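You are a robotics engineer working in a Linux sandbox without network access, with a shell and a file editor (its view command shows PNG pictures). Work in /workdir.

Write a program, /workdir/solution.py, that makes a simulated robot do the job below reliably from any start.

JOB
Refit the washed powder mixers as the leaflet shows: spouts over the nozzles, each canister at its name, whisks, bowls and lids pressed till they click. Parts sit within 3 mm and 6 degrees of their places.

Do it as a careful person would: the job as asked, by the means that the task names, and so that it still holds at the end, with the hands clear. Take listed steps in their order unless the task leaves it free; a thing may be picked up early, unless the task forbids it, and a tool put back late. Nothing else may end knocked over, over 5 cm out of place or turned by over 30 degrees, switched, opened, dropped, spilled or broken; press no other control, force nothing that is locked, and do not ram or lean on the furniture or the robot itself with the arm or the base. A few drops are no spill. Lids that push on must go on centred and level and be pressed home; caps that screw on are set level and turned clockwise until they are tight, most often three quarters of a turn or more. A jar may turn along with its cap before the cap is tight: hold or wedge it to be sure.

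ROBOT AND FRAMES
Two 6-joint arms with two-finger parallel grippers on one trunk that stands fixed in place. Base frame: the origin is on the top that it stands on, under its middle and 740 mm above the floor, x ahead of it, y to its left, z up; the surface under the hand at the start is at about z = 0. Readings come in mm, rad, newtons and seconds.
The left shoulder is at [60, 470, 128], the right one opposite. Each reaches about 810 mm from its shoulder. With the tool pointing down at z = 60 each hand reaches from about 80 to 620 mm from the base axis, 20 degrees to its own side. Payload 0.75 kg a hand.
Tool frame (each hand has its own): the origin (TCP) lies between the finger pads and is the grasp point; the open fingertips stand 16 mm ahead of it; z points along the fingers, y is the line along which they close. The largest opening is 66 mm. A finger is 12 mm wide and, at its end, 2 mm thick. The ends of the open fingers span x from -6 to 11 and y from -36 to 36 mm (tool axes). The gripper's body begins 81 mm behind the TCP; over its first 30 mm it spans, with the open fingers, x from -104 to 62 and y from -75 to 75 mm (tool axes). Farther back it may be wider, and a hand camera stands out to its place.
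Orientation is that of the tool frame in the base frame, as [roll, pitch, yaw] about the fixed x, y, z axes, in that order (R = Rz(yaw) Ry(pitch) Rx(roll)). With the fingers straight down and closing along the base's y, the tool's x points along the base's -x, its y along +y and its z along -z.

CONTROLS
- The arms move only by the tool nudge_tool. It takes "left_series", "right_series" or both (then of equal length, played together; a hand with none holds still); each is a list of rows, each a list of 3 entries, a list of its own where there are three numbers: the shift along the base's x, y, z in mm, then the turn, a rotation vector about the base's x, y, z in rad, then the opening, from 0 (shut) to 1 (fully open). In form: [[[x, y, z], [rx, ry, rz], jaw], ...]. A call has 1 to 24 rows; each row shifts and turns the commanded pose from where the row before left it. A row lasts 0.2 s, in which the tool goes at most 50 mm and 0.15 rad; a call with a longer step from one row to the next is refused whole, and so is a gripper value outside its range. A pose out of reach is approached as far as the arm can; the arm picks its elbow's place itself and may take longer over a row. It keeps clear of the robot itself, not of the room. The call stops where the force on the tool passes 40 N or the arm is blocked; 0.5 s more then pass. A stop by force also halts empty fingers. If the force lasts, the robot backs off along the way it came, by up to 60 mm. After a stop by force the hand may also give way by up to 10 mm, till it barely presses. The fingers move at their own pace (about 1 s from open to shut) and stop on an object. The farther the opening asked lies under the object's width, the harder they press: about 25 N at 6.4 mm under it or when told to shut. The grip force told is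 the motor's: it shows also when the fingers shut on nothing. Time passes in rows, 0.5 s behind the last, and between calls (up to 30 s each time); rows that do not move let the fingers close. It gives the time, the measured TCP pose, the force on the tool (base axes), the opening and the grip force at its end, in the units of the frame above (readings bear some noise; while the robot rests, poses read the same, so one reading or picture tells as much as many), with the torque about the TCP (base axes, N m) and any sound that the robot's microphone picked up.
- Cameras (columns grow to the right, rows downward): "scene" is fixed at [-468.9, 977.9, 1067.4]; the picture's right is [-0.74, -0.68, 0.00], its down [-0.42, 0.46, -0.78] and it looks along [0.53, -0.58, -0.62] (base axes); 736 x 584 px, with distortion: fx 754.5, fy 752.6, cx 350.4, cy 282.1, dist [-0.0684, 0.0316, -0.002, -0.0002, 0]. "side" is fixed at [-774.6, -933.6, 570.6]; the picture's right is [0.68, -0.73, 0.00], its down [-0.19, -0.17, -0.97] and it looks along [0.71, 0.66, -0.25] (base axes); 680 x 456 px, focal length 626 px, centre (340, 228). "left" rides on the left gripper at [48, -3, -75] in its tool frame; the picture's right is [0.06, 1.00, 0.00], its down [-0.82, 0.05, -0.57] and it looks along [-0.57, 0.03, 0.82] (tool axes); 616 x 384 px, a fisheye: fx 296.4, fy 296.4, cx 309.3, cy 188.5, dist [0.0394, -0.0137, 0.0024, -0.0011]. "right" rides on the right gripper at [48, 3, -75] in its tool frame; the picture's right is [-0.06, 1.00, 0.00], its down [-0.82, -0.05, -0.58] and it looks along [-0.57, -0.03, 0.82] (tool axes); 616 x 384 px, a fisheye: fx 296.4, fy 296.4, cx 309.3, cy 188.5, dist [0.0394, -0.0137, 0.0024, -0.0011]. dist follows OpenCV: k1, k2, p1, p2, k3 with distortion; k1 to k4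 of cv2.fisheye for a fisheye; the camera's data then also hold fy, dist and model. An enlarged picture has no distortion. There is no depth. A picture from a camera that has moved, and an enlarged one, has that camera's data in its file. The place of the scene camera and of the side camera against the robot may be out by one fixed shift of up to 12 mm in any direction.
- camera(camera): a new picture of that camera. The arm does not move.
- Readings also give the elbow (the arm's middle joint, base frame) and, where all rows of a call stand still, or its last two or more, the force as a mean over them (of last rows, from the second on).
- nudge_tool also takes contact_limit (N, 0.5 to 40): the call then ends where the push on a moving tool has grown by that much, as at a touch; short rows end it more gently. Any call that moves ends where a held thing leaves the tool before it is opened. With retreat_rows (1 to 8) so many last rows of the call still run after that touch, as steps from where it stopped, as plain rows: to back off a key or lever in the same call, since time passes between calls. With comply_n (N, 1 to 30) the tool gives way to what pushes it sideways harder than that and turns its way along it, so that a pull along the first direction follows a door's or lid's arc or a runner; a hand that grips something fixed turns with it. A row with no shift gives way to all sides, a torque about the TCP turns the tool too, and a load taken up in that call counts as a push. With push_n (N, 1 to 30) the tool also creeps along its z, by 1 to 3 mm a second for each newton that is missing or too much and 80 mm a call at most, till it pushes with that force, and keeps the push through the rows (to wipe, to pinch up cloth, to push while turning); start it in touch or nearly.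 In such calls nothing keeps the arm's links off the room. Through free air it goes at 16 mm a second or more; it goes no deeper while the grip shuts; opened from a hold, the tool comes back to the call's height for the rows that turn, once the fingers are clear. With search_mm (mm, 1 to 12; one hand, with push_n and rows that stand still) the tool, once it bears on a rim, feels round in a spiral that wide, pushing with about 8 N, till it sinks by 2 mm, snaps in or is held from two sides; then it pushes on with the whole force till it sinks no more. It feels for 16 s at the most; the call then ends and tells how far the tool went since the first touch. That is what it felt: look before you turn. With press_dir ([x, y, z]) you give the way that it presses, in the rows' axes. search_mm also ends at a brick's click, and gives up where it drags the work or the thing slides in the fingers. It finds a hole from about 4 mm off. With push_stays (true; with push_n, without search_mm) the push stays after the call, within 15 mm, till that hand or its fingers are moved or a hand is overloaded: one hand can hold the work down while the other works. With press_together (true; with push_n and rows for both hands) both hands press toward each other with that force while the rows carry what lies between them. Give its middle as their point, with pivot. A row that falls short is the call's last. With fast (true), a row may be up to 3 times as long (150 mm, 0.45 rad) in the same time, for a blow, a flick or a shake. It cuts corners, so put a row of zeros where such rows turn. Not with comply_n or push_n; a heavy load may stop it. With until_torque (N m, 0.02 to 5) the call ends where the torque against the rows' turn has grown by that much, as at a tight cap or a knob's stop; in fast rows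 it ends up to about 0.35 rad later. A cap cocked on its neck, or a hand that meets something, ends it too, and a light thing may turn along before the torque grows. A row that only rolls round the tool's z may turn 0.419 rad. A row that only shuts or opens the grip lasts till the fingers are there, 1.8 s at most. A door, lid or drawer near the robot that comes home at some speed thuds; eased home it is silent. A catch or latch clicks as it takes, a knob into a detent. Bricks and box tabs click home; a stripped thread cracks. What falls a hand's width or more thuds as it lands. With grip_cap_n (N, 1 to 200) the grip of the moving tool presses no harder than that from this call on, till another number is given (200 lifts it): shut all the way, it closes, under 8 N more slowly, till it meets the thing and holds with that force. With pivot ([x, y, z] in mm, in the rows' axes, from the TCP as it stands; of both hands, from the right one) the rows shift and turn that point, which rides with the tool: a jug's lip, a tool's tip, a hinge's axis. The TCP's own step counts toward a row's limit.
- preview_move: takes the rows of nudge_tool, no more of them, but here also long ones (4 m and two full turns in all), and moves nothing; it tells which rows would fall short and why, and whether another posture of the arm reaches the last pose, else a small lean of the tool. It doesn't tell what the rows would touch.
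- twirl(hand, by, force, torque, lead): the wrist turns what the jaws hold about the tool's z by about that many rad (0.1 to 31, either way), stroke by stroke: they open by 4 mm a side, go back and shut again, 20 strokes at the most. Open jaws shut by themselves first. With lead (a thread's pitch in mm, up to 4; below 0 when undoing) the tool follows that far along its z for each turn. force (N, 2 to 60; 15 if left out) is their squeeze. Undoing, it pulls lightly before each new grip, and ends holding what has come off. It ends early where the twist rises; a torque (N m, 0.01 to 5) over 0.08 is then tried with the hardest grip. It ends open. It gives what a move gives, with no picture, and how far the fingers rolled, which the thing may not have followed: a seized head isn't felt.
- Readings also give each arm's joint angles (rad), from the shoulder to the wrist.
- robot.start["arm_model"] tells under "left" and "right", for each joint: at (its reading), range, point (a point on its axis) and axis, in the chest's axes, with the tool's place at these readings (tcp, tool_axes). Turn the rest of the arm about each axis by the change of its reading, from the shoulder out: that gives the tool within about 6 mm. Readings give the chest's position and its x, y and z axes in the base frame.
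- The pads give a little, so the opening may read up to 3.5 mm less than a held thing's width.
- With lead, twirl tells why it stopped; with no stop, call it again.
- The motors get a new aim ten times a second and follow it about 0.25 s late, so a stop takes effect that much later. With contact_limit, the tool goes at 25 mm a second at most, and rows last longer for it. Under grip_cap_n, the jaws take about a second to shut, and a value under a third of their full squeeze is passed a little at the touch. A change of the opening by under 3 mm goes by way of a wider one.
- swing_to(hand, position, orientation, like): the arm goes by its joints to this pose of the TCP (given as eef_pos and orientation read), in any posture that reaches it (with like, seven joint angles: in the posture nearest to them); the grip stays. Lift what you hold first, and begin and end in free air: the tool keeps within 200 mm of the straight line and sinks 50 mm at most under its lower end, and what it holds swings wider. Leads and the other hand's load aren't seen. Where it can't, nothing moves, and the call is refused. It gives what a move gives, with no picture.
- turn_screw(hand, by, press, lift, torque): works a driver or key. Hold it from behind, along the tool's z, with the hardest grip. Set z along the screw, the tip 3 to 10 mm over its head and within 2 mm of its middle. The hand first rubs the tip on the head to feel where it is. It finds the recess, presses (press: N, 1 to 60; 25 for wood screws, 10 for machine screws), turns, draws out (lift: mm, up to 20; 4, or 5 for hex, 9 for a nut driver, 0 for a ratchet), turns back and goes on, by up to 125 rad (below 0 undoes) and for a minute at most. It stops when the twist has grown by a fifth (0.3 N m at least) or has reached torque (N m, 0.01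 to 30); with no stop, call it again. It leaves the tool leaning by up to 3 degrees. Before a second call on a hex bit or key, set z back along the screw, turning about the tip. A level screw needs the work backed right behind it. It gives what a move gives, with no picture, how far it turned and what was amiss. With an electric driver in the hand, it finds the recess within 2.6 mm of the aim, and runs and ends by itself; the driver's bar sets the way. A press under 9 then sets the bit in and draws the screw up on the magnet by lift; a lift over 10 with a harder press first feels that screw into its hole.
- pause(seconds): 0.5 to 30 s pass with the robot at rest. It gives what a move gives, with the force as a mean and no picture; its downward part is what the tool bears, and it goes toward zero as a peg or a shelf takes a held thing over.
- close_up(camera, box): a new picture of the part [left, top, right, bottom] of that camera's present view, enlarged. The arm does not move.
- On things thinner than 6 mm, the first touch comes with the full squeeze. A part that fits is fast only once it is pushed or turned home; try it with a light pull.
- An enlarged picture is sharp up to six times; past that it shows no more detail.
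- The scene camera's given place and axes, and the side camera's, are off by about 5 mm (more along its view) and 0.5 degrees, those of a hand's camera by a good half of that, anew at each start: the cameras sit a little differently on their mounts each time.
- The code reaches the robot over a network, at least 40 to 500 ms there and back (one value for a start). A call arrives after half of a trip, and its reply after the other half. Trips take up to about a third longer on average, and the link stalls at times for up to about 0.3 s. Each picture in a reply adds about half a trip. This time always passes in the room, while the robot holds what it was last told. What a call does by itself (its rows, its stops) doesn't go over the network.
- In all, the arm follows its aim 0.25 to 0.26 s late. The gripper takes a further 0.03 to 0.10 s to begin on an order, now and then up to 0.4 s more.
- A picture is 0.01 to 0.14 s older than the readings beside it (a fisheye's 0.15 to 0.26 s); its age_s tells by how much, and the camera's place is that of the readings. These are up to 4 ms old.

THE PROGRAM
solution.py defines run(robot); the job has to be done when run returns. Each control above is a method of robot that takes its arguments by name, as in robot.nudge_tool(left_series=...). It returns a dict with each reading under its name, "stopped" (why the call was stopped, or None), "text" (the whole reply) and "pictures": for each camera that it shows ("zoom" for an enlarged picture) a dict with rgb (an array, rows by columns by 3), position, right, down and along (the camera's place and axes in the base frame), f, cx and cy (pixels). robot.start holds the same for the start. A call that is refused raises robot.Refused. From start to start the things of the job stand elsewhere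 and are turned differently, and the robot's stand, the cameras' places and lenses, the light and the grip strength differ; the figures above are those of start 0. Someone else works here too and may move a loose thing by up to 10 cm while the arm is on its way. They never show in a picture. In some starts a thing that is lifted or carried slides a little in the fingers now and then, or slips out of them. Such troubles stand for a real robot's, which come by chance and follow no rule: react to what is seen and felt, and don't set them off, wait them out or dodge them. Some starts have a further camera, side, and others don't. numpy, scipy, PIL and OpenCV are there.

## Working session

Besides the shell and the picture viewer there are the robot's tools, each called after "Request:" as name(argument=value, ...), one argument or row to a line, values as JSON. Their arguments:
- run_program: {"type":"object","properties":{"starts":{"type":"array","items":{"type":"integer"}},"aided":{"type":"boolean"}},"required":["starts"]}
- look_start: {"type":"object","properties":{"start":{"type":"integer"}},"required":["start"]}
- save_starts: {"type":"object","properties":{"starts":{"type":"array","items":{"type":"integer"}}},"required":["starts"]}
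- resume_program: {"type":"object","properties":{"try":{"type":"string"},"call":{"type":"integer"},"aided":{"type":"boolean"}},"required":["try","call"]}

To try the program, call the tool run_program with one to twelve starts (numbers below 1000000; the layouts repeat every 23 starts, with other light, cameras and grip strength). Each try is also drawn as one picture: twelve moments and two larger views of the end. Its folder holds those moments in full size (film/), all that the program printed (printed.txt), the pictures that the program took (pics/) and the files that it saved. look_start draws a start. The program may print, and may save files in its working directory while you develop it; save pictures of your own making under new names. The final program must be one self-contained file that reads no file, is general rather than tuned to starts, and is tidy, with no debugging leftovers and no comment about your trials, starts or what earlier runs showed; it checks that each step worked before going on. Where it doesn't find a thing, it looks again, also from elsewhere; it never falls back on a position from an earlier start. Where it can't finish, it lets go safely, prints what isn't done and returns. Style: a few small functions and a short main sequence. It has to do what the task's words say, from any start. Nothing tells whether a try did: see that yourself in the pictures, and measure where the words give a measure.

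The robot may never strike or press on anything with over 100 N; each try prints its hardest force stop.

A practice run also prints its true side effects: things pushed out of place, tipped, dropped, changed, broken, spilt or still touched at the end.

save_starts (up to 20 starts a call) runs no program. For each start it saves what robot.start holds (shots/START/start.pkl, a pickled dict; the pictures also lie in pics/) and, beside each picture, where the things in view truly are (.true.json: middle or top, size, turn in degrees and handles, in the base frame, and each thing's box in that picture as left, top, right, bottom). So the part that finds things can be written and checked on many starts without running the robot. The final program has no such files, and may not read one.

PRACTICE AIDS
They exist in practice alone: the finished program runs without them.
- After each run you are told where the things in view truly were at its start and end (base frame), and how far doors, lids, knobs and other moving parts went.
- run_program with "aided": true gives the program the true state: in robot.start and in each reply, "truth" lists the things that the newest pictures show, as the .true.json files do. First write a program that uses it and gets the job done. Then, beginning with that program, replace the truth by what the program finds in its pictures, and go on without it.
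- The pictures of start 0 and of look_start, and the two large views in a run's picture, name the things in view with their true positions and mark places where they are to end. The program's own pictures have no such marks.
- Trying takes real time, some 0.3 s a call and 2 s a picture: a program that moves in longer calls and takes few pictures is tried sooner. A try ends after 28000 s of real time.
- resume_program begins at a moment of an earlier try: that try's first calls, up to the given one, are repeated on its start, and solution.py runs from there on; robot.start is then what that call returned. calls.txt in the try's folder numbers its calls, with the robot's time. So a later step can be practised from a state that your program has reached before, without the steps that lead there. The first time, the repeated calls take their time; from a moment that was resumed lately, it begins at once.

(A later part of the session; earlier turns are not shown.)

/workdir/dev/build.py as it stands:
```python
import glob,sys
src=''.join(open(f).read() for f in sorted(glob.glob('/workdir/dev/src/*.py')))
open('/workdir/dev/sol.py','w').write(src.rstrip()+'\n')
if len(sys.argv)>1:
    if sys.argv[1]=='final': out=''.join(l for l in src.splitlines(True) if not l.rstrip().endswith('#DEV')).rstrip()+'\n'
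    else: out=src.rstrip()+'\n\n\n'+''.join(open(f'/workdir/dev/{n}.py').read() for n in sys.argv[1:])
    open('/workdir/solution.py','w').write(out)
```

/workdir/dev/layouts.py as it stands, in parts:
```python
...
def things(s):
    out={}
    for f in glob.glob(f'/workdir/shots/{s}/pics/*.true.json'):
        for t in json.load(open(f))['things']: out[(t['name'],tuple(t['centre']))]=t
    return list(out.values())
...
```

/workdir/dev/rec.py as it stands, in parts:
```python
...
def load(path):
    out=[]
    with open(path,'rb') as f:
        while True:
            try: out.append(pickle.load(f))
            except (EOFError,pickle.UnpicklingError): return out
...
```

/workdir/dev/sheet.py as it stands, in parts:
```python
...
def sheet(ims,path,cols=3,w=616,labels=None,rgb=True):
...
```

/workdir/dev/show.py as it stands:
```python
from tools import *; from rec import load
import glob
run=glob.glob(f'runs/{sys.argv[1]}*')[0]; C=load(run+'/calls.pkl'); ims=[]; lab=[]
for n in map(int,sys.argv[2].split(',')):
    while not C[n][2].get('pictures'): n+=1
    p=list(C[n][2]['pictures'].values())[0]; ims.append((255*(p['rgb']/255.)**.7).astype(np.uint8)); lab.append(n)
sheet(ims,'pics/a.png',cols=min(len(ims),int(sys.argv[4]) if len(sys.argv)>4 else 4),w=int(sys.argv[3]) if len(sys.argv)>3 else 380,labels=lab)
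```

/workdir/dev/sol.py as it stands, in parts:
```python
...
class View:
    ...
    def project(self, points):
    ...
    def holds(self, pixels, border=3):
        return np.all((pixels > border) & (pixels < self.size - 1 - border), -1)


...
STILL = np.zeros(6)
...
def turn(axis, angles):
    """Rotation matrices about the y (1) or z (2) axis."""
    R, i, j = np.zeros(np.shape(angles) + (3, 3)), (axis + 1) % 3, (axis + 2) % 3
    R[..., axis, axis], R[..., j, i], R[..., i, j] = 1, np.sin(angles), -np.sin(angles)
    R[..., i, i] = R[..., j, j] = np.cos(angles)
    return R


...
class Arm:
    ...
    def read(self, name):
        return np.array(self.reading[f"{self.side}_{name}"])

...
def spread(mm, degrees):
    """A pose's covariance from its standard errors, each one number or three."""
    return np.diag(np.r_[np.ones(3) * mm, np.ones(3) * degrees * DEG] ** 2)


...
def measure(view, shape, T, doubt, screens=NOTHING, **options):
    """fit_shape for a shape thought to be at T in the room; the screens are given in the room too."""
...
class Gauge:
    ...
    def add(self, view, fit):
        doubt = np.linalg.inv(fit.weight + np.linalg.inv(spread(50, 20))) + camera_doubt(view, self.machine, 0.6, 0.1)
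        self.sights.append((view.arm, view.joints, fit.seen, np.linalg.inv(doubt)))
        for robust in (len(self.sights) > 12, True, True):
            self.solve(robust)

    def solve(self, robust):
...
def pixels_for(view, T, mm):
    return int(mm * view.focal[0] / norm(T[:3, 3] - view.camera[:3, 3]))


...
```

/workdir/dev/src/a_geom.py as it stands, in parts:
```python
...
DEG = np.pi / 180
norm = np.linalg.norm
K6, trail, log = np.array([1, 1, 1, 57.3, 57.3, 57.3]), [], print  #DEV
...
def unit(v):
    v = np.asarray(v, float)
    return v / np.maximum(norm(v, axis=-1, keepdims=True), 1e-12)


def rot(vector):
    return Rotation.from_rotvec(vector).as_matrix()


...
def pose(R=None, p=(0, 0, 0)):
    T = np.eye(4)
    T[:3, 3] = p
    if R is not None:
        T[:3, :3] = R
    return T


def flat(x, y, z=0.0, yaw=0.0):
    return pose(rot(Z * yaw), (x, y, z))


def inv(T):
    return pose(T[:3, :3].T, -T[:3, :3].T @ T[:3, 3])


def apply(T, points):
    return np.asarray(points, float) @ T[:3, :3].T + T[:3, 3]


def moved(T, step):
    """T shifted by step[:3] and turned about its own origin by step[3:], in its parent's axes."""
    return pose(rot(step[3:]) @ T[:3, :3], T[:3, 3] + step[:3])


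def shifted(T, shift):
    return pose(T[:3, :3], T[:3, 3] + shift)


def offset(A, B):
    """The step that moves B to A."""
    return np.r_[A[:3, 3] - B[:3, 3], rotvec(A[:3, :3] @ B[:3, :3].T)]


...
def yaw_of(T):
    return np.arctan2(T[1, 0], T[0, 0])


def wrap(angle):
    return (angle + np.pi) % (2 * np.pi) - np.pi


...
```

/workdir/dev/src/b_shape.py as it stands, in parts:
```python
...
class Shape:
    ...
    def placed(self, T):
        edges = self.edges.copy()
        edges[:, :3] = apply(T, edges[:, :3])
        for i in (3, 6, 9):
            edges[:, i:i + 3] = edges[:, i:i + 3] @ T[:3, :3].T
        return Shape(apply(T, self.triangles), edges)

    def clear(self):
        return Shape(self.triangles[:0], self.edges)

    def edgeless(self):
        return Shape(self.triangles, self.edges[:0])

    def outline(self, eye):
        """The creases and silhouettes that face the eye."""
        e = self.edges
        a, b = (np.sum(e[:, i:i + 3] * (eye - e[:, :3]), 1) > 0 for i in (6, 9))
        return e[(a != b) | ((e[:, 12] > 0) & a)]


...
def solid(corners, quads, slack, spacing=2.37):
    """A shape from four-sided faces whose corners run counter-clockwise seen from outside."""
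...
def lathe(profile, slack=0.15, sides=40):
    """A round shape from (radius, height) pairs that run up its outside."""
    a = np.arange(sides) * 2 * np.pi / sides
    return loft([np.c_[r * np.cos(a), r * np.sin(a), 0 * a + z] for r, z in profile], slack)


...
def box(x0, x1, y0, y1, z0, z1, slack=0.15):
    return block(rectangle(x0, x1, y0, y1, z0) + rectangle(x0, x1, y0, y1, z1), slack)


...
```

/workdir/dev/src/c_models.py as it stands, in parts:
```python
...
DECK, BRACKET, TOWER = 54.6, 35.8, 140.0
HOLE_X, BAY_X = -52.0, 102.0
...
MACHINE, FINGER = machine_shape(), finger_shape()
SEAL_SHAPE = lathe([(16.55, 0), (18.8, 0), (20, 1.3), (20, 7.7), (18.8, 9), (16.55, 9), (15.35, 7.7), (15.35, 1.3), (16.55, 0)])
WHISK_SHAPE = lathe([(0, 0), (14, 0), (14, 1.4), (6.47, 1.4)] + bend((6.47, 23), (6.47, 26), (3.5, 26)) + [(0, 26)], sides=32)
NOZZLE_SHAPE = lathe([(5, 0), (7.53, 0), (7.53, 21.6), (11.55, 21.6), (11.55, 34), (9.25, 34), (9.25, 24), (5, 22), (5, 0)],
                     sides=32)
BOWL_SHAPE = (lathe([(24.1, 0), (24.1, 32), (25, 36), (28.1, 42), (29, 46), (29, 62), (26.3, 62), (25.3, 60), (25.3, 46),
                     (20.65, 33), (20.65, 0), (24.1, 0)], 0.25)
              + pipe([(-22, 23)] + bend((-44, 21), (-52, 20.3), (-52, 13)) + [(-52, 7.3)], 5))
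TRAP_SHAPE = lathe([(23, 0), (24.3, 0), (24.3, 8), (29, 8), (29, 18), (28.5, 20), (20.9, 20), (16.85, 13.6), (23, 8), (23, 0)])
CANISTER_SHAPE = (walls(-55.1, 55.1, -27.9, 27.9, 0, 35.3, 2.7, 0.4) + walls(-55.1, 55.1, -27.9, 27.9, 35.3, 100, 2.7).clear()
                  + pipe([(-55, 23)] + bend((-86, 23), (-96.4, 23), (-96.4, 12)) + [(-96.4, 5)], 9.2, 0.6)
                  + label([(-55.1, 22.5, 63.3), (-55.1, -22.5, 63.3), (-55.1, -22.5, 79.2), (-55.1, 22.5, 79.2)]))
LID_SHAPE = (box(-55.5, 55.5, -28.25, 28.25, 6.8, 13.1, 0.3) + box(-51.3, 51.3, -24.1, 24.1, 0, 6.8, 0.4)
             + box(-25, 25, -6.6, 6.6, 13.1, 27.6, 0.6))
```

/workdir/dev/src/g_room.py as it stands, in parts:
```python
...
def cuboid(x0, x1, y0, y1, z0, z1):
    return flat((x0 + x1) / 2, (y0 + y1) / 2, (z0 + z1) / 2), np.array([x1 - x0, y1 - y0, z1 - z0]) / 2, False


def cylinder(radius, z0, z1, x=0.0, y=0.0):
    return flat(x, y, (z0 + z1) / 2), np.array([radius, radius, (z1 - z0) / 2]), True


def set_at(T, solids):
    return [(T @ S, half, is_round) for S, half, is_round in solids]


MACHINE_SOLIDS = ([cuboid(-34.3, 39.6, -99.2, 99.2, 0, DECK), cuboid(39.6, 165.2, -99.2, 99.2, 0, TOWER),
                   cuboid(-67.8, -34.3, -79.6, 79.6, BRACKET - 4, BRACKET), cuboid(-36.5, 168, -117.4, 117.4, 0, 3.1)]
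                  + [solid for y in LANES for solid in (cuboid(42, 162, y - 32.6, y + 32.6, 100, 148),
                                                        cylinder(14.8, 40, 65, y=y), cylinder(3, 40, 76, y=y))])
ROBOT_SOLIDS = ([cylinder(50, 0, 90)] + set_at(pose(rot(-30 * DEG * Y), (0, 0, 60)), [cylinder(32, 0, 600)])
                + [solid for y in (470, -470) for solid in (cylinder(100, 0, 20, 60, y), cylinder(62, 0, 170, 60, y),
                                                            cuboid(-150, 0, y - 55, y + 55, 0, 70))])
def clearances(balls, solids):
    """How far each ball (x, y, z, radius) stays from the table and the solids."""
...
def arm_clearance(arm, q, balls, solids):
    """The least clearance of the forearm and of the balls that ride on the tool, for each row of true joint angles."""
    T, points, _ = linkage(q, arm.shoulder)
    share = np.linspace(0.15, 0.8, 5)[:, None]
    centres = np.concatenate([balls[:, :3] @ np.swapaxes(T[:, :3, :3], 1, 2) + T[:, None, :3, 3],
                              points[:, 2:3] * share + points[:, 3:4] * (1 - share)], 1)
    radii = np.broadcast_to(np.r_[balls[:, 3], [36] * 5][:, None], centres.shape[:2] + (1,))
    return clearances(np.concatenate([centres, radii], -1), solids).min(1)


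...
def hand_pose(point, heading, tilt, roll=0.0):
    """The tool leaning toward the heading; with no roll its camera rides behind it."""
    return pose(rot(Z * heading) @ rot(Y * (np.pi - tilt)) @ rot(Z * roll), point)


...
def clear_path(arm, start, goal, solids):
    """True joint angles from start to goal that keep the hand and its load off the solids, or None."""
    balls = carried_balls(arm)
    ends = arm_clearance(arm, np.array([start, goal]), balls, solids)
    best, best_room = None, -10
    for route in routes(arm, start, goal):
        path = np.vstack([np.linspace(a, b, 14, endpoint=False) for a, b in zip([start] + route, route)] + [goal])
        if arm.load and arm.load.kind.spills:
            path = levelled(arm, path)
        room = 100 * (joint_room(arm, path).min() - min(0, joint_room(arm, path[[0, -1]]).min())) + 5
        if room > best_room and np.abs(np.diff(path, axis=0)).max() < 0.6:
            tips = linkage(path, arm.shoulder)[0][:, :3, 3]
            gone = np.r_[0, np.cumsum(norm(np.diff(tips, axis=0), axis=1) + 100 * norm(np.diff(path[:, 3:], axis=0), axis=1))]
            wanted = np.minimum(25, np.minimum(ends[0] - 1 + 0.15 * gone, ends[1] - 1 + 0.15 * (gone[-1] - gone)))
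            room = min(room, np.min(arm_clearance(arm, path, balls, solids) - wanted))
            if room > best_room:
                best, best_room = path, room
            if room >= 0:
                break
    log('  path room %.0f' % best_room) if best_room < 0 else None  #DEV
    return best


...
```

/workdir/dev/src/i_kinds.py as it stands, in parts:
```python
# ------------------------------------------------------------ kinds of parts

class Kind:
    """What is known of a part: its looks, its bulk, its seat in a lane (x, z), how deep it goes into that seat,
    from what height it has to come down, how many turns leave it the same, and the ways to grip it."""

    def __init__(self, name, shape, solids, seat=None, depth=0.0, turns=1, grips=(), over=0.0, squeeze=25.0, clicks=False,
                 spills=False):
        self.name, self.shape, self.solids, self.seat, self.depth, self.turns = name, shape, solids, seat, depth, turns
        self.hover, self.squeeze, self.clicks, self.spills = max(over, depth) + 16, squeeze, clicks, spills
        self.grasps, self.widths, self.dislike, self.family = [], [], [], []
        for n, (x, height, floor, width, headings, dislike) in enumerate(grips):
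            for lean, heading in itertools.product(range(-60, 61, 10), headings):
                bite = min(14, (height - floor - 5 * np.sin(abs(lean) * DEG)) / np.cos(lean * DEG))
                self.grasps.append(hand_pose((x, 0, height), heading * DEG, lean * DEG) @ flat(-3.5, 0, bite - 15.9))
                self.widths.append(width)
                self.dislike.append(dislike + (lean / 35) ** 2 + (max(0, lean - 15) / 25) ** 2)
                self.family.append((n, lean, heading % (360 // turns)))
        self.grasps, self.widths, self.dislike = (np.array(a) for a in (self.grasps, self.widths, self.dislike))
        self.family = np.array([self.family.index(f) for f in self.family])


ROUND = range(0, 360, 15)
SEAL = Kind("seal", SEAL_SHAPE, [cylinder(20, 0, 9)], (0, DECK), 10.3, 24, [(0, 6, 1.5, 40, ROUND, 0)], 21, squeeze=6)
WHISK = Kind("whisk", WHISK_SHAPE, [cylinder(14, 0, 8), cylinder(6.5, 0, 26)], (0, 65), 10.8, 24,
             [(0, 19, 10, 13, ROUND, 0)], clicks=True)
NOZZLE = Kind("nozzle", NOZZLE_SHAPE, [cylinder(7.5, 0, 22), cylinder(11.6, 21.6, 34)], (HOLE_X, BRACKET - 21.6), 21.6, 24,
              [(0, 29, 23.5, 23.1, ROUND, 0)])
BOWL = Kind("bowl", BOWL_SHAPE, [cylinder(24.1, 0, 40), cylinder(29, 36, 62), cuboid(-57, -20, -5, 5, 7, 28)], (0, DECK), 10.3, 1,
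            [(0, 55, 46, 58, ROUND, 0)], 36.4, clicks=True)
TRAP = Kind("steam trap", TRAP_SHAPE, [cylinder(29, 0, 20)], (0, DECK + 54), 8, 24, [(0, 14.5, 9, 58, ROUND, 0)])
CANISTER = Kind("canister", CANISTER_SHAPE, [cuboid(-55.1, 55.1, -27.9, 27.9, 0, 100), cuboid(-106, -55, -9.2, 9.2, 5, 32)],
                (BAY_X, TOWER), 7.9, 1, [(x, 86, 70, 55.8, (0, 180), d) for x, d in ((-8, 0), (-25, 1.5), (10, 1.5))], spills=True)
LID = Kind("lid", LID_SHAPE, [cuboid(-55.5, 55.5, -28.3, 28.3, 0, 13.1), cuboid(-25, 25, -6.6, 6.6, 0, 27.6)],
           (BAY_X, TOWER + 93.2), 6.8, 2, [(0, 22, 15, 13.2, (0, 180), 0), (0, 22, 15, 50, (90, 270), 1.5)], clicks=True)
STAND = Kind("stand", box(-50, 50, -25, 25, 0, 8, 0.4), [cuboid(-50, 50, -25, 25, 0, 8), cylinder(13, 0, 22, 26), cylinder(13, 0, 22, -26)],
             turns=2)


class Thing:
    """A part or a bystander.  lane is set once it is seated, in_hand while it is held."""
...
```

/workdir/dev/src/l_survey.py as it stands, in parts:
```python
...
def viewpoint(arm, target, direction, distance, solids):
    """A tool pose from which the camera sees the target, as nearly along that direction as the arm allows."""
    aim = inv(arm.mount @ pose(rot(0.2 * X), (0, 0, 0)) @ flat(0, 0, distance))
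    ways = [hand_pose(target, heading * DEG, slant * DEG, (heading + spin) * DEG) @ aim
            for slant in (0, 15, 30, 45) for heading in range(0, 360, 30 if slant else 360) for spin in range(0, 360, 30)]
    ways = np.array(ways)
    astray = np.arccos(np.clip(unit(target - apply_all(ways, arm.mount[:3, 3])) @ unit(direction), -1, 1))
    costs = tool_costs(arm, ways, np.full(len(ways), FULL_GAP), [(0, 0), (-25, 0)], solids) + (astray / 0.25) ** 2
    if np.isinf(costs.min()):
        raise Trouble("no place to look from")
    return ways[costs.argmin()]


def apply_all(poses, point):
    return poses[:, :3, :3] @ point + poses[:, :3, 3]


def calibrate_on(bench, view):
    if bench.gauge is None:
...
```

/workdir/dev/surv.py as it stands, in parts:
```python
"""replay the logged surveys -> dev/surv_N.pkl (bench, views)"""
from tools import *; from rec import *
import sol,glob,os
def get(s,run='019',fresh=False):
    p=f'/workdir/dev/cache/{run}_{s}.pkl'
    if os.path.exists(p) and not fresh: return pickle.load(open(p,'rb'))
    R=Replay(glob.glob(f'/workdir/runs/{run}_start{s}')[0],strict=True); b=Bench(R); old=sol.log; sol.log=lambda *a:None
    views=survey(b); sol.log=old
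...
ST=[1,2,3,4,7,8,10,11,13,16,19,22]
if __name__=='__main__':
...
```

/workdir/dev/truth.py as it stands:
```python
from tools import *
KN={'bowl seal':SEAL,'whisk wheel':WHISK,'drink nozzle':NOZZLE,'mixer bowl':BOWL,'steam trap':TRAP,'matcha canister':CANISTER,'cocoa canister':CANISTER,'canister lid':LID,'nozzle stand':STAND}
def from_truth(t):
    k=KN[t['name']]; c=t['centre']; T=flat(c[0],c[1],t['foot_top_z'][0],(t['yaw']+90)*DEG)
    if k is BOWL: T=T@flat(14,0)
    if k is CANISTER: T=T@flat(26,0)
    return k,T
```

View /workdir/pics/a.png

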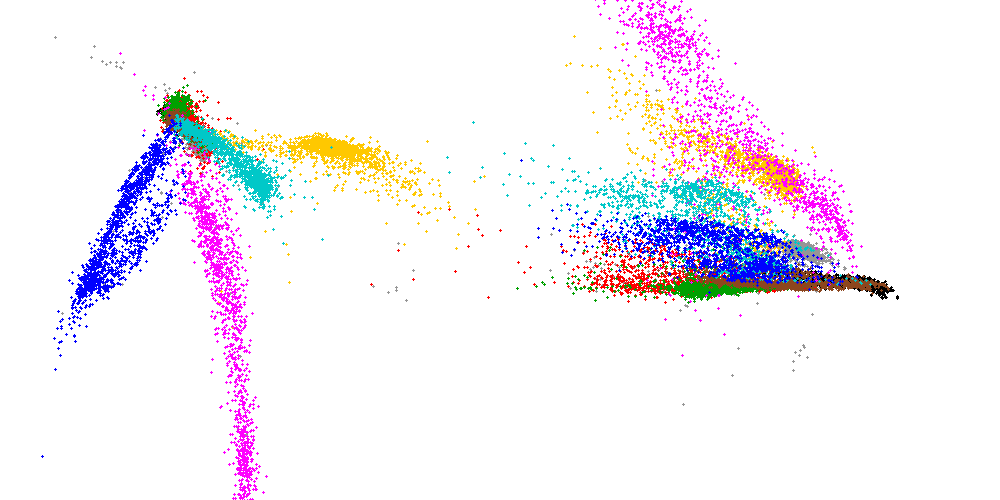

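```bash
cd /workdir; python3 - <<'EOF'
import sys; sys.path.insert(0,'dev')
from layouts import things
for s in (3,16,11):
    for t in things(s):
        if t['name'] in('nozzle stand','mixer leaflet') or (t['name']=='drink nozzle' and s!=11): print(s,{k:v for k,v in t.items() if k!='box'})
EOF
rm -f pics/a.png; python3 dev/show.py 018 157,153,325,327 400
```

```text
3 {'name': 'drink nozzle', 'centre': [101.0, -108.0, 14.0], 'size': [23.0, 22.0, 34.0], 'yaw': -14.0, 'tilt': 64, 'foot_top_z': [-6.0, 35.0]}
3 {'name': 'drink nozzle', 'centre': [84.0, -221.0, 17.0], 'size': [23.0, 22.0, 34.0], 'yaw': -133.0, 'tilt': 0, 'foot_top_z': [0.0, 34.0]}
3 {'name': 'nozzle stand', 'centre': [255.0, -215.0, 11.0], 'size': [100.0, 50.0, 22.0], 'yaw': -90.0, 'tilt': 0, 'foot_top_z': [0.0, 22.0]}
16 {'name': 'drink nozzle', 'centre': [242.0, -78.0, 10.0], 'size': [23.0, 22.0, 34.0], 'yaw': 77.0, 'tilt': 80, 'foot_top_z': [-9.0, 28.0]}
16 {'name': 'drink nozzle', 'centre': [233.0, -276.0, 10.0], 'size': [23.0, 22.0, 34.0], 'yaw': -137.0, 'tilt': 80, 'foot_top_z': [-7.0, 27.0]}
16 {'name': 'nozzle stand', 'centre': [224.0, -205.0, 11.0], 'size': [100.0, 50.0, 22.0], 'yaw': -76.0, 'tilt': 0, 'foot_top_z': [0.0, 22.0]}
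11 {'name': 'nozzle stand', 'centre': [264.0, -216.0, 11.0], 'size': [100.0, 50.0, 22.0], 'yaw': -83.0, 'tilt': 0, 'foot_top_z': [0.0, 22.0]}
11 {'name': 'mixer leaflet', 'centre': [682.0, 328.0, 133.0], 'size': [420.0, 193.0, 265.0], 'yaw': -90.0, 'tilt': 0, 'foot_top_z': [0.0, 265.0]}
```

View /workdir/pics/a.png

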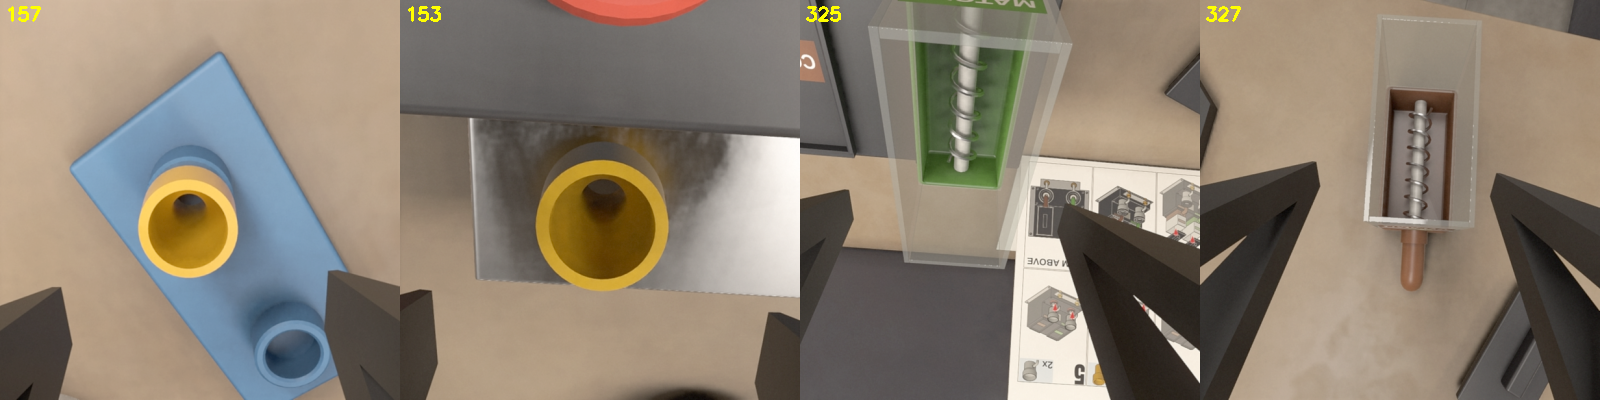

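```bash
cd /workdir; python3 - <<'EOF'
p='dev/src/c_models.py'; s=open(p).read()
s=s.rstrip()+'''
STAND_SHAPE = sum((lathe([(11.4, 8), (11.4, 22), (8.5, 22), (8.5, 8)], 0.5, 16).placed(flat(x, 0)) for x in (26, -26)),
                  box(-50, 50, -25, 25, 0, 8, 0.6))
LEAFLET_SHAPE = solid([(-96.5, 210, 0), (-96.5, -210, 0), (0, -210, 265), (0, 210, 265)], [[0, 1, 2, 3]], 1.5, spacing=6)


'''
open(p,'w').write(s)

p='dev/src/b_shape.py'; s=open(p).read()
s=s.replace('''    def outline(self, eye):''','''    def specks(self, count):
        """Points strewn evenly over the faces."""
        chance, t = np.random.default_rng(0), self.triangles
        areas = np.cumsum(norm(np.cross(t[:, 1] - t[:, 0], t[:, 2] - t[:, 0]), axis=1))
        chosen = t[np.searchsorted(areas, (np.arange(count) + 0.5) / count * areas[-1])]
        return np.sum(chosen * chance.dirichlet((1, 1, 1), count)[..., None], 1)

    def outline(self, eye):''')
open(p,'w').write(s)

p='dev/src/a_geom.py'; s=open(p).read()
s=s.replace('''    return np.asarray(points, float) @ T[:3, :3].T + T[:3, 3]
''','''    """Points carried by a pose, or by each of many."""
    shift = T[:3, 3] if T.ndim == 2 else T[:, None, :3, 3]
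    return np.asarray(points, float) @ np.swapaxes(T[..., :3, :3], -1, -2) + shift
''')
open(p,'w').write(s)

p='dev/src/i_kinds.py'
open(p,'w').write('''# ------------------------------------------------------------ kinds of parts

class Kind:
    """What is known of a thing: its colour, looks and bulk, how many turns leave it the same, and how it may lie."""

    def __init__(self, name, colour, shape, solids, turns, rests=()):
        self.name, self.colour, self.shape, self.solids, self.turns = name, colour, shape, solids, turns
        self.rests, self.specks = [np.eye(4), *rests], shape.specks(60)
        self.size = np.ptp(shape.edges[:, :2], axis=0)

    def seated(self, x, z, depth, over=0.0, clicks=False):
        """Its seat in a lane, how deep it goes into that, and from what height it has to come down."""
        self.seat, self.depth, self.hover, self.clicks = (x, z), depth, max(over, depth) + 16, clicks
        return self

    def gripped(self, *grips, squeeze=25.0):
        """Each grip tells where the fingers meet it (x, height), how low they may go, its width there,
        from which headings, and how much that grip is disliked."""
        rows = []
        for n, (x, height, floor, width, headings, dislike) in enumerate(grips):
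            for lean, heading in itertools.product(range(-60, 61, 10), headings):
                bite = min(14, (height - floor - 5 * np.sin(abs(lean) * DEG)) / np.cos(lean * DEG))
                rows.append((hand_pose((x, 0, height), heading * DEG, lean * DEG) @ flat(-3.5, 0, bite - 15.9), width,
                             dislike + (lean / 35) ** 2 + (max(0, lean - 15) / 25) ** 2, (n, lean, heading % (360 // self.turns))))
        self.grasps, self.widths, self.dislike, family = (np.array(column) for column in zip(*rows))
        self.family, self.squeeze = np.unique(family, axis=0, return_inverse=True)[1].ravel(), squeeze
        return self


def lying(degrees, middle, height):
    """A part tipped over by so many degrees, with the point that far up its axis at that height."""
    return pose(rot(Y * degrees * DEG), Z * height) @ flat(0, 0, -middle)


def canister(name, colour):
    kind = Kind(name, colour, CANISTER_SHAPE, [cuboid(-55.1, 55.1, -27.9, 27.9, 0, 100), cuboid(-106, -55, -9.2, 9.2, 5, 32)], 1)
    return kind.seated(BAY_X, TOWER, 7.9).gripped(*[(x, 86, 70, 55.8, (0, 180), d) for x, d in ((-8, 0), (-25, 1.5), (10, 1.5))])


ROUND = range(0, 360, 15)
SEAL = (Kind("seal", "red", SEAL_SHAPE, [cylinder(20, 0, 9)], 24)
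        .seated(0, DECK, 10.3, 21).gripped((0, 6, 1.5, 40, ROUND, 0), squeeze=6))
WHISK = (Kind("whisk", "white", WHISK_SHAPE, [cylinder(14, 0, 8), cylinder(6.5, 0, 26)], 24)
         .seated(0, 65, 10.8, clicks=True).gripped((0, 19, 10, 13, ROUND, 0)))
NOZZLE = (Kind("nozzle", "amber", NOZZLE_SHAPE, [cylinder(7.5, 0, 22), cylinder(11.6, 21.6, 34)], 24,
               [flat(0, 0, 8), lying(79.5, 17, 10.4), lying(64, 17, 14)])
          .seated(HOLE_X, BRACKET - 21.6, 21.6).gripped((0, 29, 23.5, 23.1, ROUND, 0)))
BOWL = (Kind("bowl", "grey", BOWL_SHAPE, [cylinder(24.1, 0, 40), cylinder(29, 36, 62), cuboid(-57, -20, -5, 5, 7, 28)], 1)
        .seated(0, DECK, 10.3, 36.4, clicks=True).gripped((0, 55, 46, 58, ROUND, 0)))
TRAP = (Kind("steam trap", "black", TRAP_SHAPE, [cylinder(29, 0, 20)], 24)
        .seated(0, DECK + 54, 8).gripped((0, 14.5, 9, 58, ROUND, 0)))
MATCHA, COCOA = canister("matcha canister", "green"), canister("cocoa canister", "brown")
LID = (Kind("lid", "black", LID_SHAPE, [cuboid(-55.5, 55.5, -28.3, 28.3, 0, 13.1), cuboid(-25, 25, -6.6, 6.6, 0, 27.6)], 2)
       .seated(BAY_X, TOWER + 93.2, 6.8, clicks=True).gripped((0, 22, 15, 13.2, (0, 180), 0), (0, 22, 15, 50, (90, 270), 1.5)))
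STAND = Kind("nozzle stand", "blue", STAND_SHAPE,
             [cuboid(-50, 50, -25, 25, 0, 8), cylinder(11.5, 0, 22, 26), cylinder(11.5, 0, 22, -26)], 2)
LEAFLET = Kind("leaflet", "grey", LEAFLET_SHAPE,
               [cuboid(0, 97, -212, 212, 0, 265)] + set_at(pose(rot(20 * DEG * Y), (-96.5, 0, 0)), [cuboid(-2, 90, -212, 212, 0, 283)]), 1)


class Thing:
    """A part or a bystander.  lane is set once it is seated; in_hand and width while it is held."""

    def __init__(self, kind, T):
        self.kind, self.T, self.lane, self.in_hand, self.width = kind, T, None, None, None


''')
p='dev/src/g_room.py'; s=open(p).read()
s=s.replace("if arm.load and arm.load.kind.spills:","if arm.load and arm.load.kind in (MATCHA, COCOA):")
s=s.replace("centres = np.concatenate([balls[:, :3] @ np.swapaxes(T[:, :3, :3], 1, 2) + T[:, None, :3, 3],\n                              points[:, 2:3] * share + points[:, 3:4] * (1 - share)], 1)","centres = np.concatenate([apply(T, balls[:, :3]), points[:, 2:3] * share + points[:, 3:4] * (1 - share)], 1)")
open(p,'w').write(s)
p='dev/src/l_survey.py'; s=open(p).read()
s=s.replace('''def apply_all(poses, point):
    return poses[:, :3, :3] @ point + poses[:, :3, 3]


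''','').replace("apply_all(ways, arm.mount[:3, 3])","(ways @ arm.mount)[:, :3, 3]")
open(p,'w').write(s)
EOF
cat > dev/src/l_find.py <<'EOF'
# ----------------------------------------------------------- finding things

TABLE = np.array([(x, y, 0) for x in range(-30, 720, 6) for y in range(-594, 600, 6)], float).reshape(125, 199, 3)


def blank_out(view, shape):
    """Mark the pixels that a shape, given in the room, covers as telling nothing."""
    corners = apply(inv(view.camera), shape.triangles)
    share = np.linspace(0, 1, 5, endpoint=False)[:, None]
    rims = (corners[:, :, None] * (1 - share) + np.roll(corners, -1, 1)[:, :, None] * share).reshape(-1, 15, 3)
    covered = np.zeros(view.blank.shape, np.uint8)
    for rim in view.project(rims[(rims[..., 2] > 0).any(1)]):
        cv2.fillPoly(covered, [np.rint(rim).astype(np.int32)], 1)
    view.blank |= cv2.dilate(covered, np.ones((5, 5))) > 0


def pixels_at(view, points):
    """The rows and columns at which a view shows points of the room; outside it, its blank corner."""
    pixels = view.project(apply(inv(view.camera), points))
    pixels = np.rint(pixels * view.holds(pixels)[..., None]).astype(int)
    return pixels[..., 1], pixels[..., 0]


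def sort_colours(view, machine):
    """Tell each pixel's colour, as against that of the table."""
    rows, columns = np.indices(view.rgb.shape[:2])
    view.blank = np.hypot(columns - view.centre[0], rows - view.centre[1]) > view.focal[0]
    blank_out(view, view.screens.placed(view.camera) + MACHINE.placed(machine))
    tones = np.log(view.rgb + 6.0)
    warm = (tones[..., 0] - tones[..., 2] > 0.12) & ~view.blank
    at = pixels_at(view, TABLE)
    tones -= np.median(tones[at][warm[at]], 0) if warm[at].any() else (5, 4.9, 4.7)
    light, red, blue = tones.mean(2), tones[..., 0] - tones[..., 1], tones[..., 2] - tones[..., 1]
    grey = (blue - red > 0.15) & (blue - red < 0.5) & (blue > 0.06)
    view.colours = {"red": (red > 0.33) & (blue > -0.3), "amber": (blue < -0.22) & (red > -0.08),
                    "brown": (red > 0.08) & (red < 0.45) & (blue > -0.3) & (light < -0.12),
                    "green": (red < -0.15) & (blue < 0.05), "blue": blue - red > 0.55,
                    "white": grey & (light > -0.05), "grey": grey & (light > -0.7), "black": grey & (light < -0.2)}


def agreement(views, colour, points):
    """For each point, the share of the views that show the colour there."""
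    hits, seen = 0, 0.2
    for view in views:
        at = pixels_at(view, points)
        hits, seen = hits + (view.colours[colour][at] & ~view.blank[at]), seen + ~view.blank[at]
    return hits / seen


def likely_spots(views, kind, count):
    share = agreement(views, kind.colour, TABLE + Z * kind.specks[:, 2].mean()) ** 2
    side = int(min(kind.size.max(), 150) / 12) * 2 + 1
    heat = cv2.GaussianBlur(cv2.blur(share, (side, side)), (0, 0), side / 6)
    peaks = (heat == cv2.dilate(heat, np.ones((side // 2 + 2,) * 2))) & (heat > 0.02)
    return TABLE[peaks][np.argsort(-heat[peaks])[:count]]


def laid_by_colour(views, kind, spot, rest):
    """The pose near the spot at which the thing's whole surface shows its colour best, and the room beside it does not."""
    inner = apply(rest, kind.specks)
    outer = inner + 12 * unit((inner - inner.mean(0)) * [1, 1, 0])
    outer = outer[clearances(np.c_[outer + 20 * Z, np.zeros(len(outer))], set_at(shifted(rest, 20 * Z), kind.solids)) > 4]
    turns = kind.turns if rest[2, 2] > 0.99 else 1
    middle, yaw, step, swing = flat(*-inner.mean(0)[:2]), 0.0, 2 + kind.size.max() / 14, 15 * DEG
    for yaws in (np.arange(24 // turns), np.arange(-1, 2), np.arange(-1, 2)):
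        tries = [(spot + step * np.array([i, j, 0]), yaw + swing * k) for i in range(-2, 3) for j in range(-2, 3) for k in yaws]
        poses = np.zeros((len(tries), 4, 4)) + np.eye(4)
        poses[:, :3, 3], poses[:, :3, :3] = [t[0] for t in tries], turn(2, np.array([t[1] for t in tries]))
        shares = agreement(views, kind.colour, apply(poses @ middle, np.vstack([inner, outer]))) ** 2
        scores = shares[:, :len(inner)].mean(1) - 0.5 * shares[:, len(inner):].mean(1)
        (spot, yaw), step, swing = tries[scores.argmax()], step / 2.5, swing / 2.5
    return poses[scores.argmax()] @ middle @ rest, scores.max()


def laid_by_edges(bench, views, kind, T):
    """T made finer by the edges in the best views, and how well those bear it out."""
    def worth(view):
        return np.mean(~view.blank[pixels_at(view, apply(T, kind.specks))]) ** 2 / norm(T[:3, 3] - view.camera[:3, 3])

    screens = bench.screens(T) + MACHINE.edgeless().placed(bench.gauge.machine)
    upright, mm = T[2, 2] > 0.99, 2 + kind.size.max() / 40
    doubt = spread((mm, mm, 2), (0.5, 0.5, 6) if upright else 8)
    fits = [measure(view, kind.shape, T, doubt, screens, reach=pixels_for(view, T, 1.5 * mm) + 1, stages=(5, 3, 3))
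            for view in sorted(views, key=worth)[-3:] if worth(view) > 0.4 * max(map(worth, views))]
    weights = [np.linalg.inv(np.linalg.inv(fit.weight + 1e-4 * np.eye(6)) + spread(1.5, 0.4)) for fit in fits]
    step = np.linalg.solve(sum(weights) + np.linalg.inv(doubt), sum(w @ offset(fit.T, T) for w, fit in zip(weights, fits)) + STILL)
    return moved(T, step), sum(fit.support * fit.count for fit in fits) / (10 + sum(fit.count for fit in fits))


def find(bench, views, kind):
    """The likeliest thing of that kind among what the views show and nothing else explains, or None."""
    best, best_score = None, 0.1
    solids = ROBOT_SOLIDS + set_at(bench.gauge.machine, MACHINE_SOLIDS)
    for spot in likely_spots(views, kind, 4):
        near = [view for view in views if not view.blank[pixels_at(view, spot + 0.3 * kind.specks * [1, 1, 3])].all()]
        for rest in kind.rests:
            T, share = laid_by_colour(near, kind, spot, rest)
            if share > best_score and clearances(np.r_[apply(T, kind.specks.mean(0)) + 8 * Z, 0][None], solids)[0] > 0:
                T, support = laid_by_edges(bench, near, kind, T)
                trail.append((kind.name, T, share, support))  #DEV
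                if support > 0.3 and share * support > best_score:
                    best, best_score = Thing(kind, T), share * support
    if best:
        best.score = best_score  #DEV
        for view in views:
            blank_out(view, kind.shape.placed(best.T))
    return best


EOF
python3 dev/build.py; sed -i "s/'matcha canister':CANISTER,'cocoa canister':CANISTER/'matcha canister':MATCHA,'cocoa canister':COCOA/; s/if k is CANISTER/if k in (MATCHA,COCOA)/; s/'nozzle stand':STAND/'nozzle stand':STAND,'mixer leaflet':LEAFLET/" dev/truth.py
cat > dev/t7.py <<'EOF'
from surv import *; from truth import from_truth; from layouts import things
import time
ORD=[LEAFLET,MATCHA,COCOA,BOWL,BOWL,LID,LID,TRAP,TRAP,NOZZLE,NOZZLE,STAND,SEAL,SEAL,WHISK,WHISK]
V_=len(sys.argv)>2
for s in (map(int,sys.argv[1].split(',')) if len(sys.argv)>1 else ST):
    b,V=get(s); t0=time.process_time(); TR=[(*from_truth(t),t) for t in things(s%23)]; out=[]
    for v in V: sort_colours(v,b.gauge.machine)
    for k in ORD:
        trail.clear(); th=find(b,V,k)
        def err(T):
            c=[(norm(apply(T,(0,0,17))-t['centre']) if k is NOZZLE else norm((T-U)[:2,3]),U,t) for kk,U,t in TR if kk is k]
            if not c: return 0,0
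            d,U,t=min(c,key=lambda x:x[0]); a=wrap((yaw_of(T)-yaw_of(U)-(np.pi/2 if k is STAND else 0))*k.turns)/k.turns/DEG if k.turns<3 else np.arccos(min(1,T[2,2]))/DEG-t['tilt']
            return d,a
        if V_: print(k.name,*['(%.0f,%.0f,%.0f t%.0f e%.0f sh%.2f su%.2f)'%(*T[:3,3],np.arccos(min(1,T[2,2]))/DEG,err(T)[0],sh,su) for n,T,sh,su in trail])
        if th is None: out.append(k.name[:4]+':NONE'); continue
        b.things.append(th); d,a=err(th.T); out.append('%s %.0f/%.0f/%.2f%s'%(k.name[:2],d,a,th.score,'!!' if d>8 or abs(a)>8 else ''))
    print(s,'%.0fs'%(time.process_time()-t0),' '.join(out))
EOF
python3 dev/t7.py 3 v
```

```text
leaflet (604,258,-0 t0 e0 sh0.59 su0.00) (226,661,12 t1 e0 sh0.65 su0.49) (290,-692,2 t0 e0 sh0.52 su0.41) (19,-175,-0 t0 e0 sh0.49 su0.25)
matcha canister (303,-459,-1 t0 e1 sh0.57 su0.63) (691,-626,-3 t1 e422 sh0.38 su0.15)
cocoa canister (403,382,4 t1 e39 sh0.30 su0.27)
bowl (701,482,3 t0 e760 sh0.50 su0.42) (736,301,3 t0 e626 sh0.49 su0.27) (571,346,1 t0 e582 sh0.54 su0.31) (578,424,-2 t0 e657 sh0.55 su0.33)
bowl (706,380,-2 t0 e673 sh0.50 su0.34) (736,301,3 t0 e626 sh0.49 su0.27) (702,570,-1 t0 e840 sh0.53 su0.38) (571,346,1 t0 e582 sh0.54 su0.31)
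lid (-15,-620,-3 t0 e690 sh0.51 su0.24)
lid (-15,-620,-3 t0 e690 sh0.51 su0.24)
steam trap (-19,547,2 t0 e472 sh0.51 su0.24)
steam trap (-19,547,2 t0 e472 sh0.51 su0.24)
nozzle (104,-99,-3 t0 e10 sh0.73 su0.40) (103,-98,6 t0 e14 sh0.64 su0.37) (99,-123,7 t70 e2 sh0.85 su0.58) (99,-122,6 t64 e1 sh0.89 su0.64) (84,-219,0 t0 e2 sh0.78 su0.54) (85,-219,5 t0 e5 sh0.71 su0.53) (100,-229,9 t63 e3 sh0.61 su0.47)
nozzle (84,-219,0 t0 e2 sh0.78 su0.54) (85,-219,5 t0 e5 sh0.71 su0.53) (89,-231,9 t78 e7 sh0.55 su0.41) (100,-229,9 t63 e3 sh0.61 su0.47)
nozzle stand (256,-215,-2 t0 e1 sh0.72 su0.68)
seal (245,330,0 t0 e2 sh0.74 su0.64)
seal (99,-109,-1 t0 e2 sh0.25 su0.63)
whisk (569,433,-1 t0 e304 sh0.54 su0.26) (568,183,2 t0 e385 sh0.59 su0.29) (567,496,1 t0 e311 sh0.65 su0.32) (701,434,-2 t0 e436 sh0.57 su0.42)
whisk (569,433,-1 t0 e304 sh0.54 su0.26) (568,183,2 t0 e385 sh0.59 su0.29) (567,496,1 t0 e311 sh0.65 su0.32) (564,237,2 t0 e351 sh0.58 su0.27)
3 12s le 0/0/0.32 ma 1/0/0.36 coco:NONE bo 760/45/0.21!! bo 840/155/0.20!! lid:NONE lid:NONE stea:NONE stea:NONE no 1/-0/0.58 no 2/0/0.42 no 1/0/0.49 se 2/0/0.47 se 2/0/0.16 wh 436/0/0.24!! wh 311/0/0.21!!
```

```bash
cd /workdir; cat > dev/t8.py <<'EOF'
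from surv import *
ims=[]
for s in (3,22):
    b,V=get(s)
    for v in V: sort_colours(v,b.gauge.machine)
    G=np.array([(x,y,0) for x in range(820,-120,-4) for y in range(700,-700,-4)],float).reshape(235,350,3)
    for z,cs in ((3,('white','brown','black')),(15,('grey','green','blue'))):
        ims.append((np.dstack([agreement(V,c,G+Z*z)**2 for c in cs])*255).astype(np.uint8))
sheet(ims,'pics/a.png',cols=2,w=600)
EOF
rm -f pics/a.png; python3 dev/t8.py
```

```text
(no output)
```

View /workdir/pics/a.png

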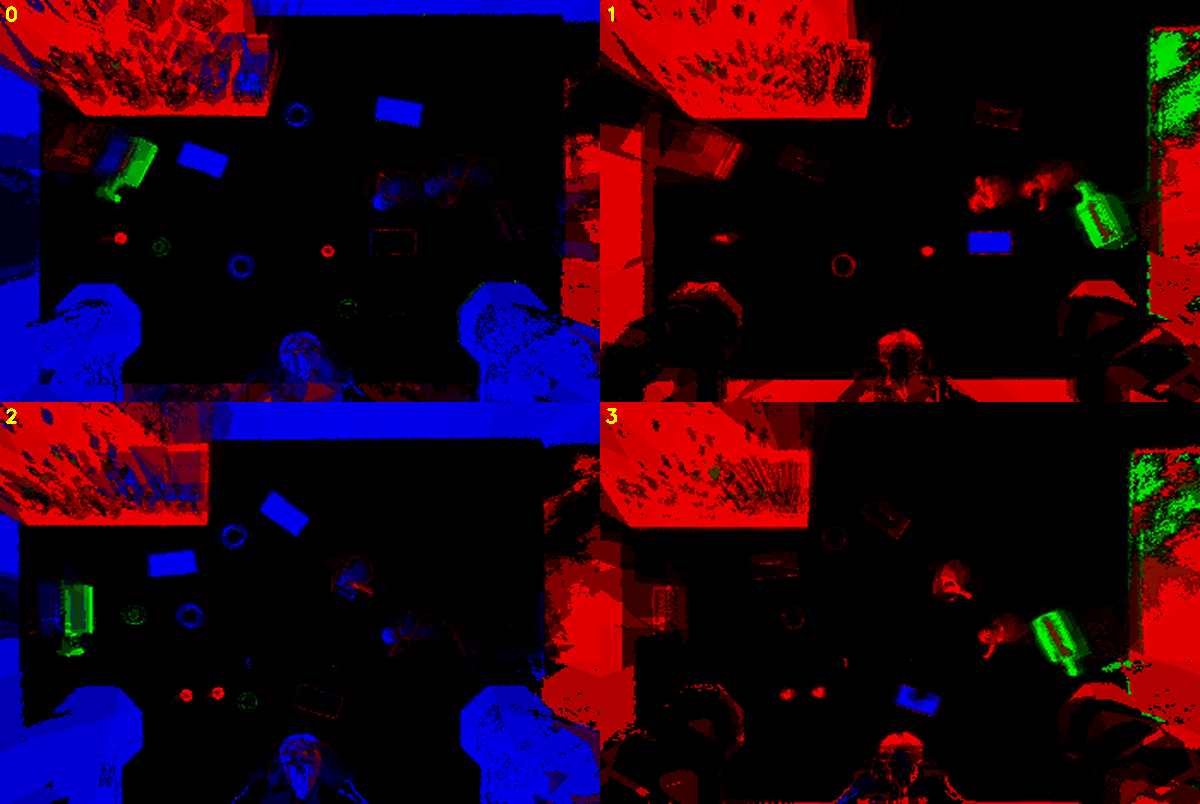

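```bash
cd /workdir; python3 - <<'EOF'
p='dev/src/l_find.py'; s=open(p).read()
s=s.replace('''TABLE = np.array([(x, y, 0) for x in range(-30, 720, 6) for y in range(-594, 600, 6)], float).reshape(125, 199, 3)
''','''CELL = 4
TABLE = np.mgrid[-80:860:CELL, -680:680:CELL, :1].astype(float)[..., 0].transpose(1, 2, 0)
''')
s=s.replace("at = pixels_at(view, TABLE)\n","at = pixels_at(view, TABLE[30:170:4, 40:-40:4])\n")
s=s.replace('''    view.colours = {"red"''','''    view.colours = {"table": (np.abs(red) < 0.08) & (np.abs(blue) < 0.09),
                    "red"''').replace('(light > -0.05), "grey"','(light > 0.05), "grey"')
a=s.index('def likely_spots'); b=s.index('def laid_by_edges')
s=s[:a]+'''def table_top(views):
    """The cells of TABLE that lie on the table."""
    bare = cv2.morphologyEx(np.uint8(agreement(views, "table", TABLE) > 0.5), cv2.MORPH_OPEN, np.ones((5, 5)))
    outline = max(cv2.findContours(bare, cv2.RETR_EXTERNAL, cv2.CHAIN_APPROX_SIMPLE)[0], key=cv2.contourArea)
    return cv2.fillConvexPoly(0 * bare, cv2.convexHull(outline), 1) > 0


def stencil(kind, rest):
    """Points that should show a thing's colour and points beside it that should not, with their weights."""
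    inner = apply(rest, kind.specks)
    grid = (np.mgrid[-240:240:4, -240:240:4, :1].reshape(3, -1).T + inner.mean(0))
    gaps = clearances(np.c_[grid + 30 * Z, np.zeros(len(grid))], set_at(shifted(rest, 30 * Z), kind.solids))
    outer = grid[(gaps > 6) & (gaps < 13)]
    outer = outer[norm(outer[:, None, :2] - inner[:, :2], axis=2).min(1) < 28]
    outer = outer[np.linspace(0, len(outer) - 1, 40).astype(int)]
    return np.vstack([inner, outer]), np.r_[np.full(len(inner), 1 / len(inner)), np.full(40, -0.7 / 40)]


def likely_places(share, area, points, weights, yaws, count=3):
    """The few (x, y, yaw) at which the stencil suits a map of TABLE best."""
    half = int(norm(points[:, :2], axis=1).max() / CELL) + 2
    heats = []
    for yaw in yaws:
        kernel = np.zeros((2 * half + 1,) * 2, np.float32)
        np.add.at(kernel, tuple(np.rint(apply(flat(0, 0, 0, yaw), points)[:, :2] / CELL).astype(int).T + half), weights)
        heats.append(cv2.filter2D(share, -1, kernel) * area)
    heat = np.max(heats, 0)
    rows, columns = np.nonzero((heat == cv2.dilate(heat, np.ones((11, 11)))) & (heat > max(0.05, 0.4 * heat.max())))
    best = np.argsort(-heat[rows, columns])[:count]
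    return [np.r_[TABLE[i, j, :2], yaws[np.argmax([h[i, j] for h in heats])]] for i, j in zip(rows[best], columns[best])]


def laid_by_colour(views, colour, points, weights, place):
    """The pose near a place (x, y, yaw) at which the stencil suits all the views best, and how well."""
    reach = norm(points[:, :2], axis=1).max()
    for step in (3, 1.5):
        tries = place + np.mgrid[-2:3, -2:3, -2:3].reshape(3, -1).T * [step, step, step / max(reach, 30)]
        poses = np.zeros((len(tries), 4, 4)) + np.eye(4)
        poses[:, :2, 3], poses[:, :3, :3] = tries[:, :2], turn(2, tries[:, 2])
        scores = agreement(views, colour, apply(poses, points)) ** 2 @ weights
        place = tries[scores.argmax()]
    return poses[scores.argmax()], scores.max()


'''+s[b:]
a=s.index('def find(')
s=s[:a]+'''def find(bench, views, kind):
    """The likeliest thing of that kind among what the views show and nothing else explains, or None."""
    share = np.float32(agreement(views, kind.colour, TABLE + Z * kind.specks[:, 2].mean()) ** 2)
    best, best_score = None, 0.08
    for rest in kind.rests:
        points, weights = stencil(kind, rest)
        yaws = np.arange(0, 360 / (kind.turns if rest[2, 2] > 0.99 else 1), 10 if kind.size.max() < 300 else 3) * DEG
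        for place in likely_places(share, bench.area, points, weights, yaws):
            near = [view for view in views if not view.blank[pixels_at(view, apply(flat(*place[:2], 0, place[2]), points))].all()]
            T, suits = laid_by_colour(near, kind.colour, points, weights, place)
            if 0.9 * suits > best_score:
                T, support = laid_by_edges(bench, near, kind, T @ rest)
                trail.append((kind.name, T, suits, support))  #DEV
                if support > 0.3 and suits * support > best_score:
                    best, best_score = Thing(kind, T), suits * support
    if best:
        best.score = best_score  #DEV
        for view in views:
            blank_out(view, kind.shape.placed(best.T))
    return best


def take_stock(bench, views):
    for view in views:
        sort_colours(view, bench.gauge.machine)
    top = table_top(views)
    bench.wall = cuboid(TABLE[top][:, 0].max(), 1500, -1000, 1000, 0, 1000)
    balls = np.dstack([TABLE + 15 * Z, np.zeros(top.shape)])
    bench.area = top & (clearances(balls, ROBOT_SOLIDS) > 8)


'''
open(p,'w').write(s)
p='dev/src/i_kinds.py'; s=open(p).read()
s=s.replace('''LEAFLET = Kind("leaflet", "grey"''','''LEAFLET = Kind("leaflet", "white"''').replace('''0, 283)]), 1)
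''','''0, 283)]), 1)
LEAFLET.specks = np.array([(-96.5 + z * 0.364, y, z) for y in range(-203, 204, 14) for z in (6, 16)])
''')
open(p,'w').write(s)
EOF
sed -i 's/    for v in V: sort_colours(v,b.gauge.machine)/    take_stock(b,V)/' dev/t7.py; python3 dev/build.py; python3 dev/t7.py 3 v
```

```text
leaflet (648,304,0 t0 e0 sh0.88 su0.74)
matcha canister (303,-459,-1 t0 e1 sh0.62 su0.63)
cocoa canister (441,381,-1 t0 e1 sh0.30 su0.62) (396,384,-0 t1 e47 sh0.29 su0.26) (397,380,0 t0 e45 sh0.27 su0.26)
bowl (352,-192,-0 t0 e2 sh0.57 su0.64) (-76,357,-2 t0 e696 sh0.42 su0.06)
bowl (-76,147,3 t0 e545 sh0.39 su0.09) (-76,357,-2 t0 e696 sh0.42 su0.06) (-73,251,2 t0 e613 sh0.35 su0.08)
lid (444,227,1 t0 e2 sh0.83 su0.78) (555,-227,0 t0 e2 sh0.79 su0.75)
lid (555,-227,0 t0 e2 sh0.79 su0.75)
steam trap (201,131,2 t0 e1 sh0.52 su0.82) (549,7,-1 t0 e3 sh0.52 su0.76)
steam trap (549,7,-1 t0 e3 sh0.52 su0.76)
nozzle (104,-98,-3 t0 e10 sh0.74 su0.41) (84,-219,0 t0 e2 sh0.80 su0.54) (103,-98,6 t0 e14 sh0.65 su0.36) (85,-219,4 t0 e5 sh0.75 su0.53) (99,-123,7 t65 e1 sh0.87 su0.63) (99,-122,6 t64 e1 sh0.91 su0.64)
nozzle (84,-219,0 t0 e2 sh0.80 su0.54) (85,-219,4 t0 e5 sh0.75 su0.53) (94,-196,10 t83 e12 sh0.52 su0.46) (84,-201,7 t58 e6 sh0.58 su0.49)
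nozzle stand (256,-214,-1 t0 e2 sh0.80 su0.68)
seal (245,330,0 t0 e2 sh0.71 su0.63)
seal (100,-108,0 t0 e2 sh0.39 su0.62)
whisk (264,421,0 t0 e1 sh0.74 su0.83)
whisk (715,113,-1 t0 e512 sh0.57 su0.30) (235,-63,0 t0 e2 sh0.65 su0.80) (563,88,3 t0 e363 sh0.62 su0.33)
3 14s le 0/0/0.65 ma 1/0/0.39 co 1/-0/0.18 bo 2/27/0.36!! bowl:NONE li 2/-0/0.64 li 2/0/0.59 st 1/0/0.43 st 3/0/0.39 no 1/-0/0.59 no 2/0/0.43 no 2/0/0.54 se 2/0/0.45 se 2/0/0.24 wh 1/0/0.62 wh 2/0/0.52
```

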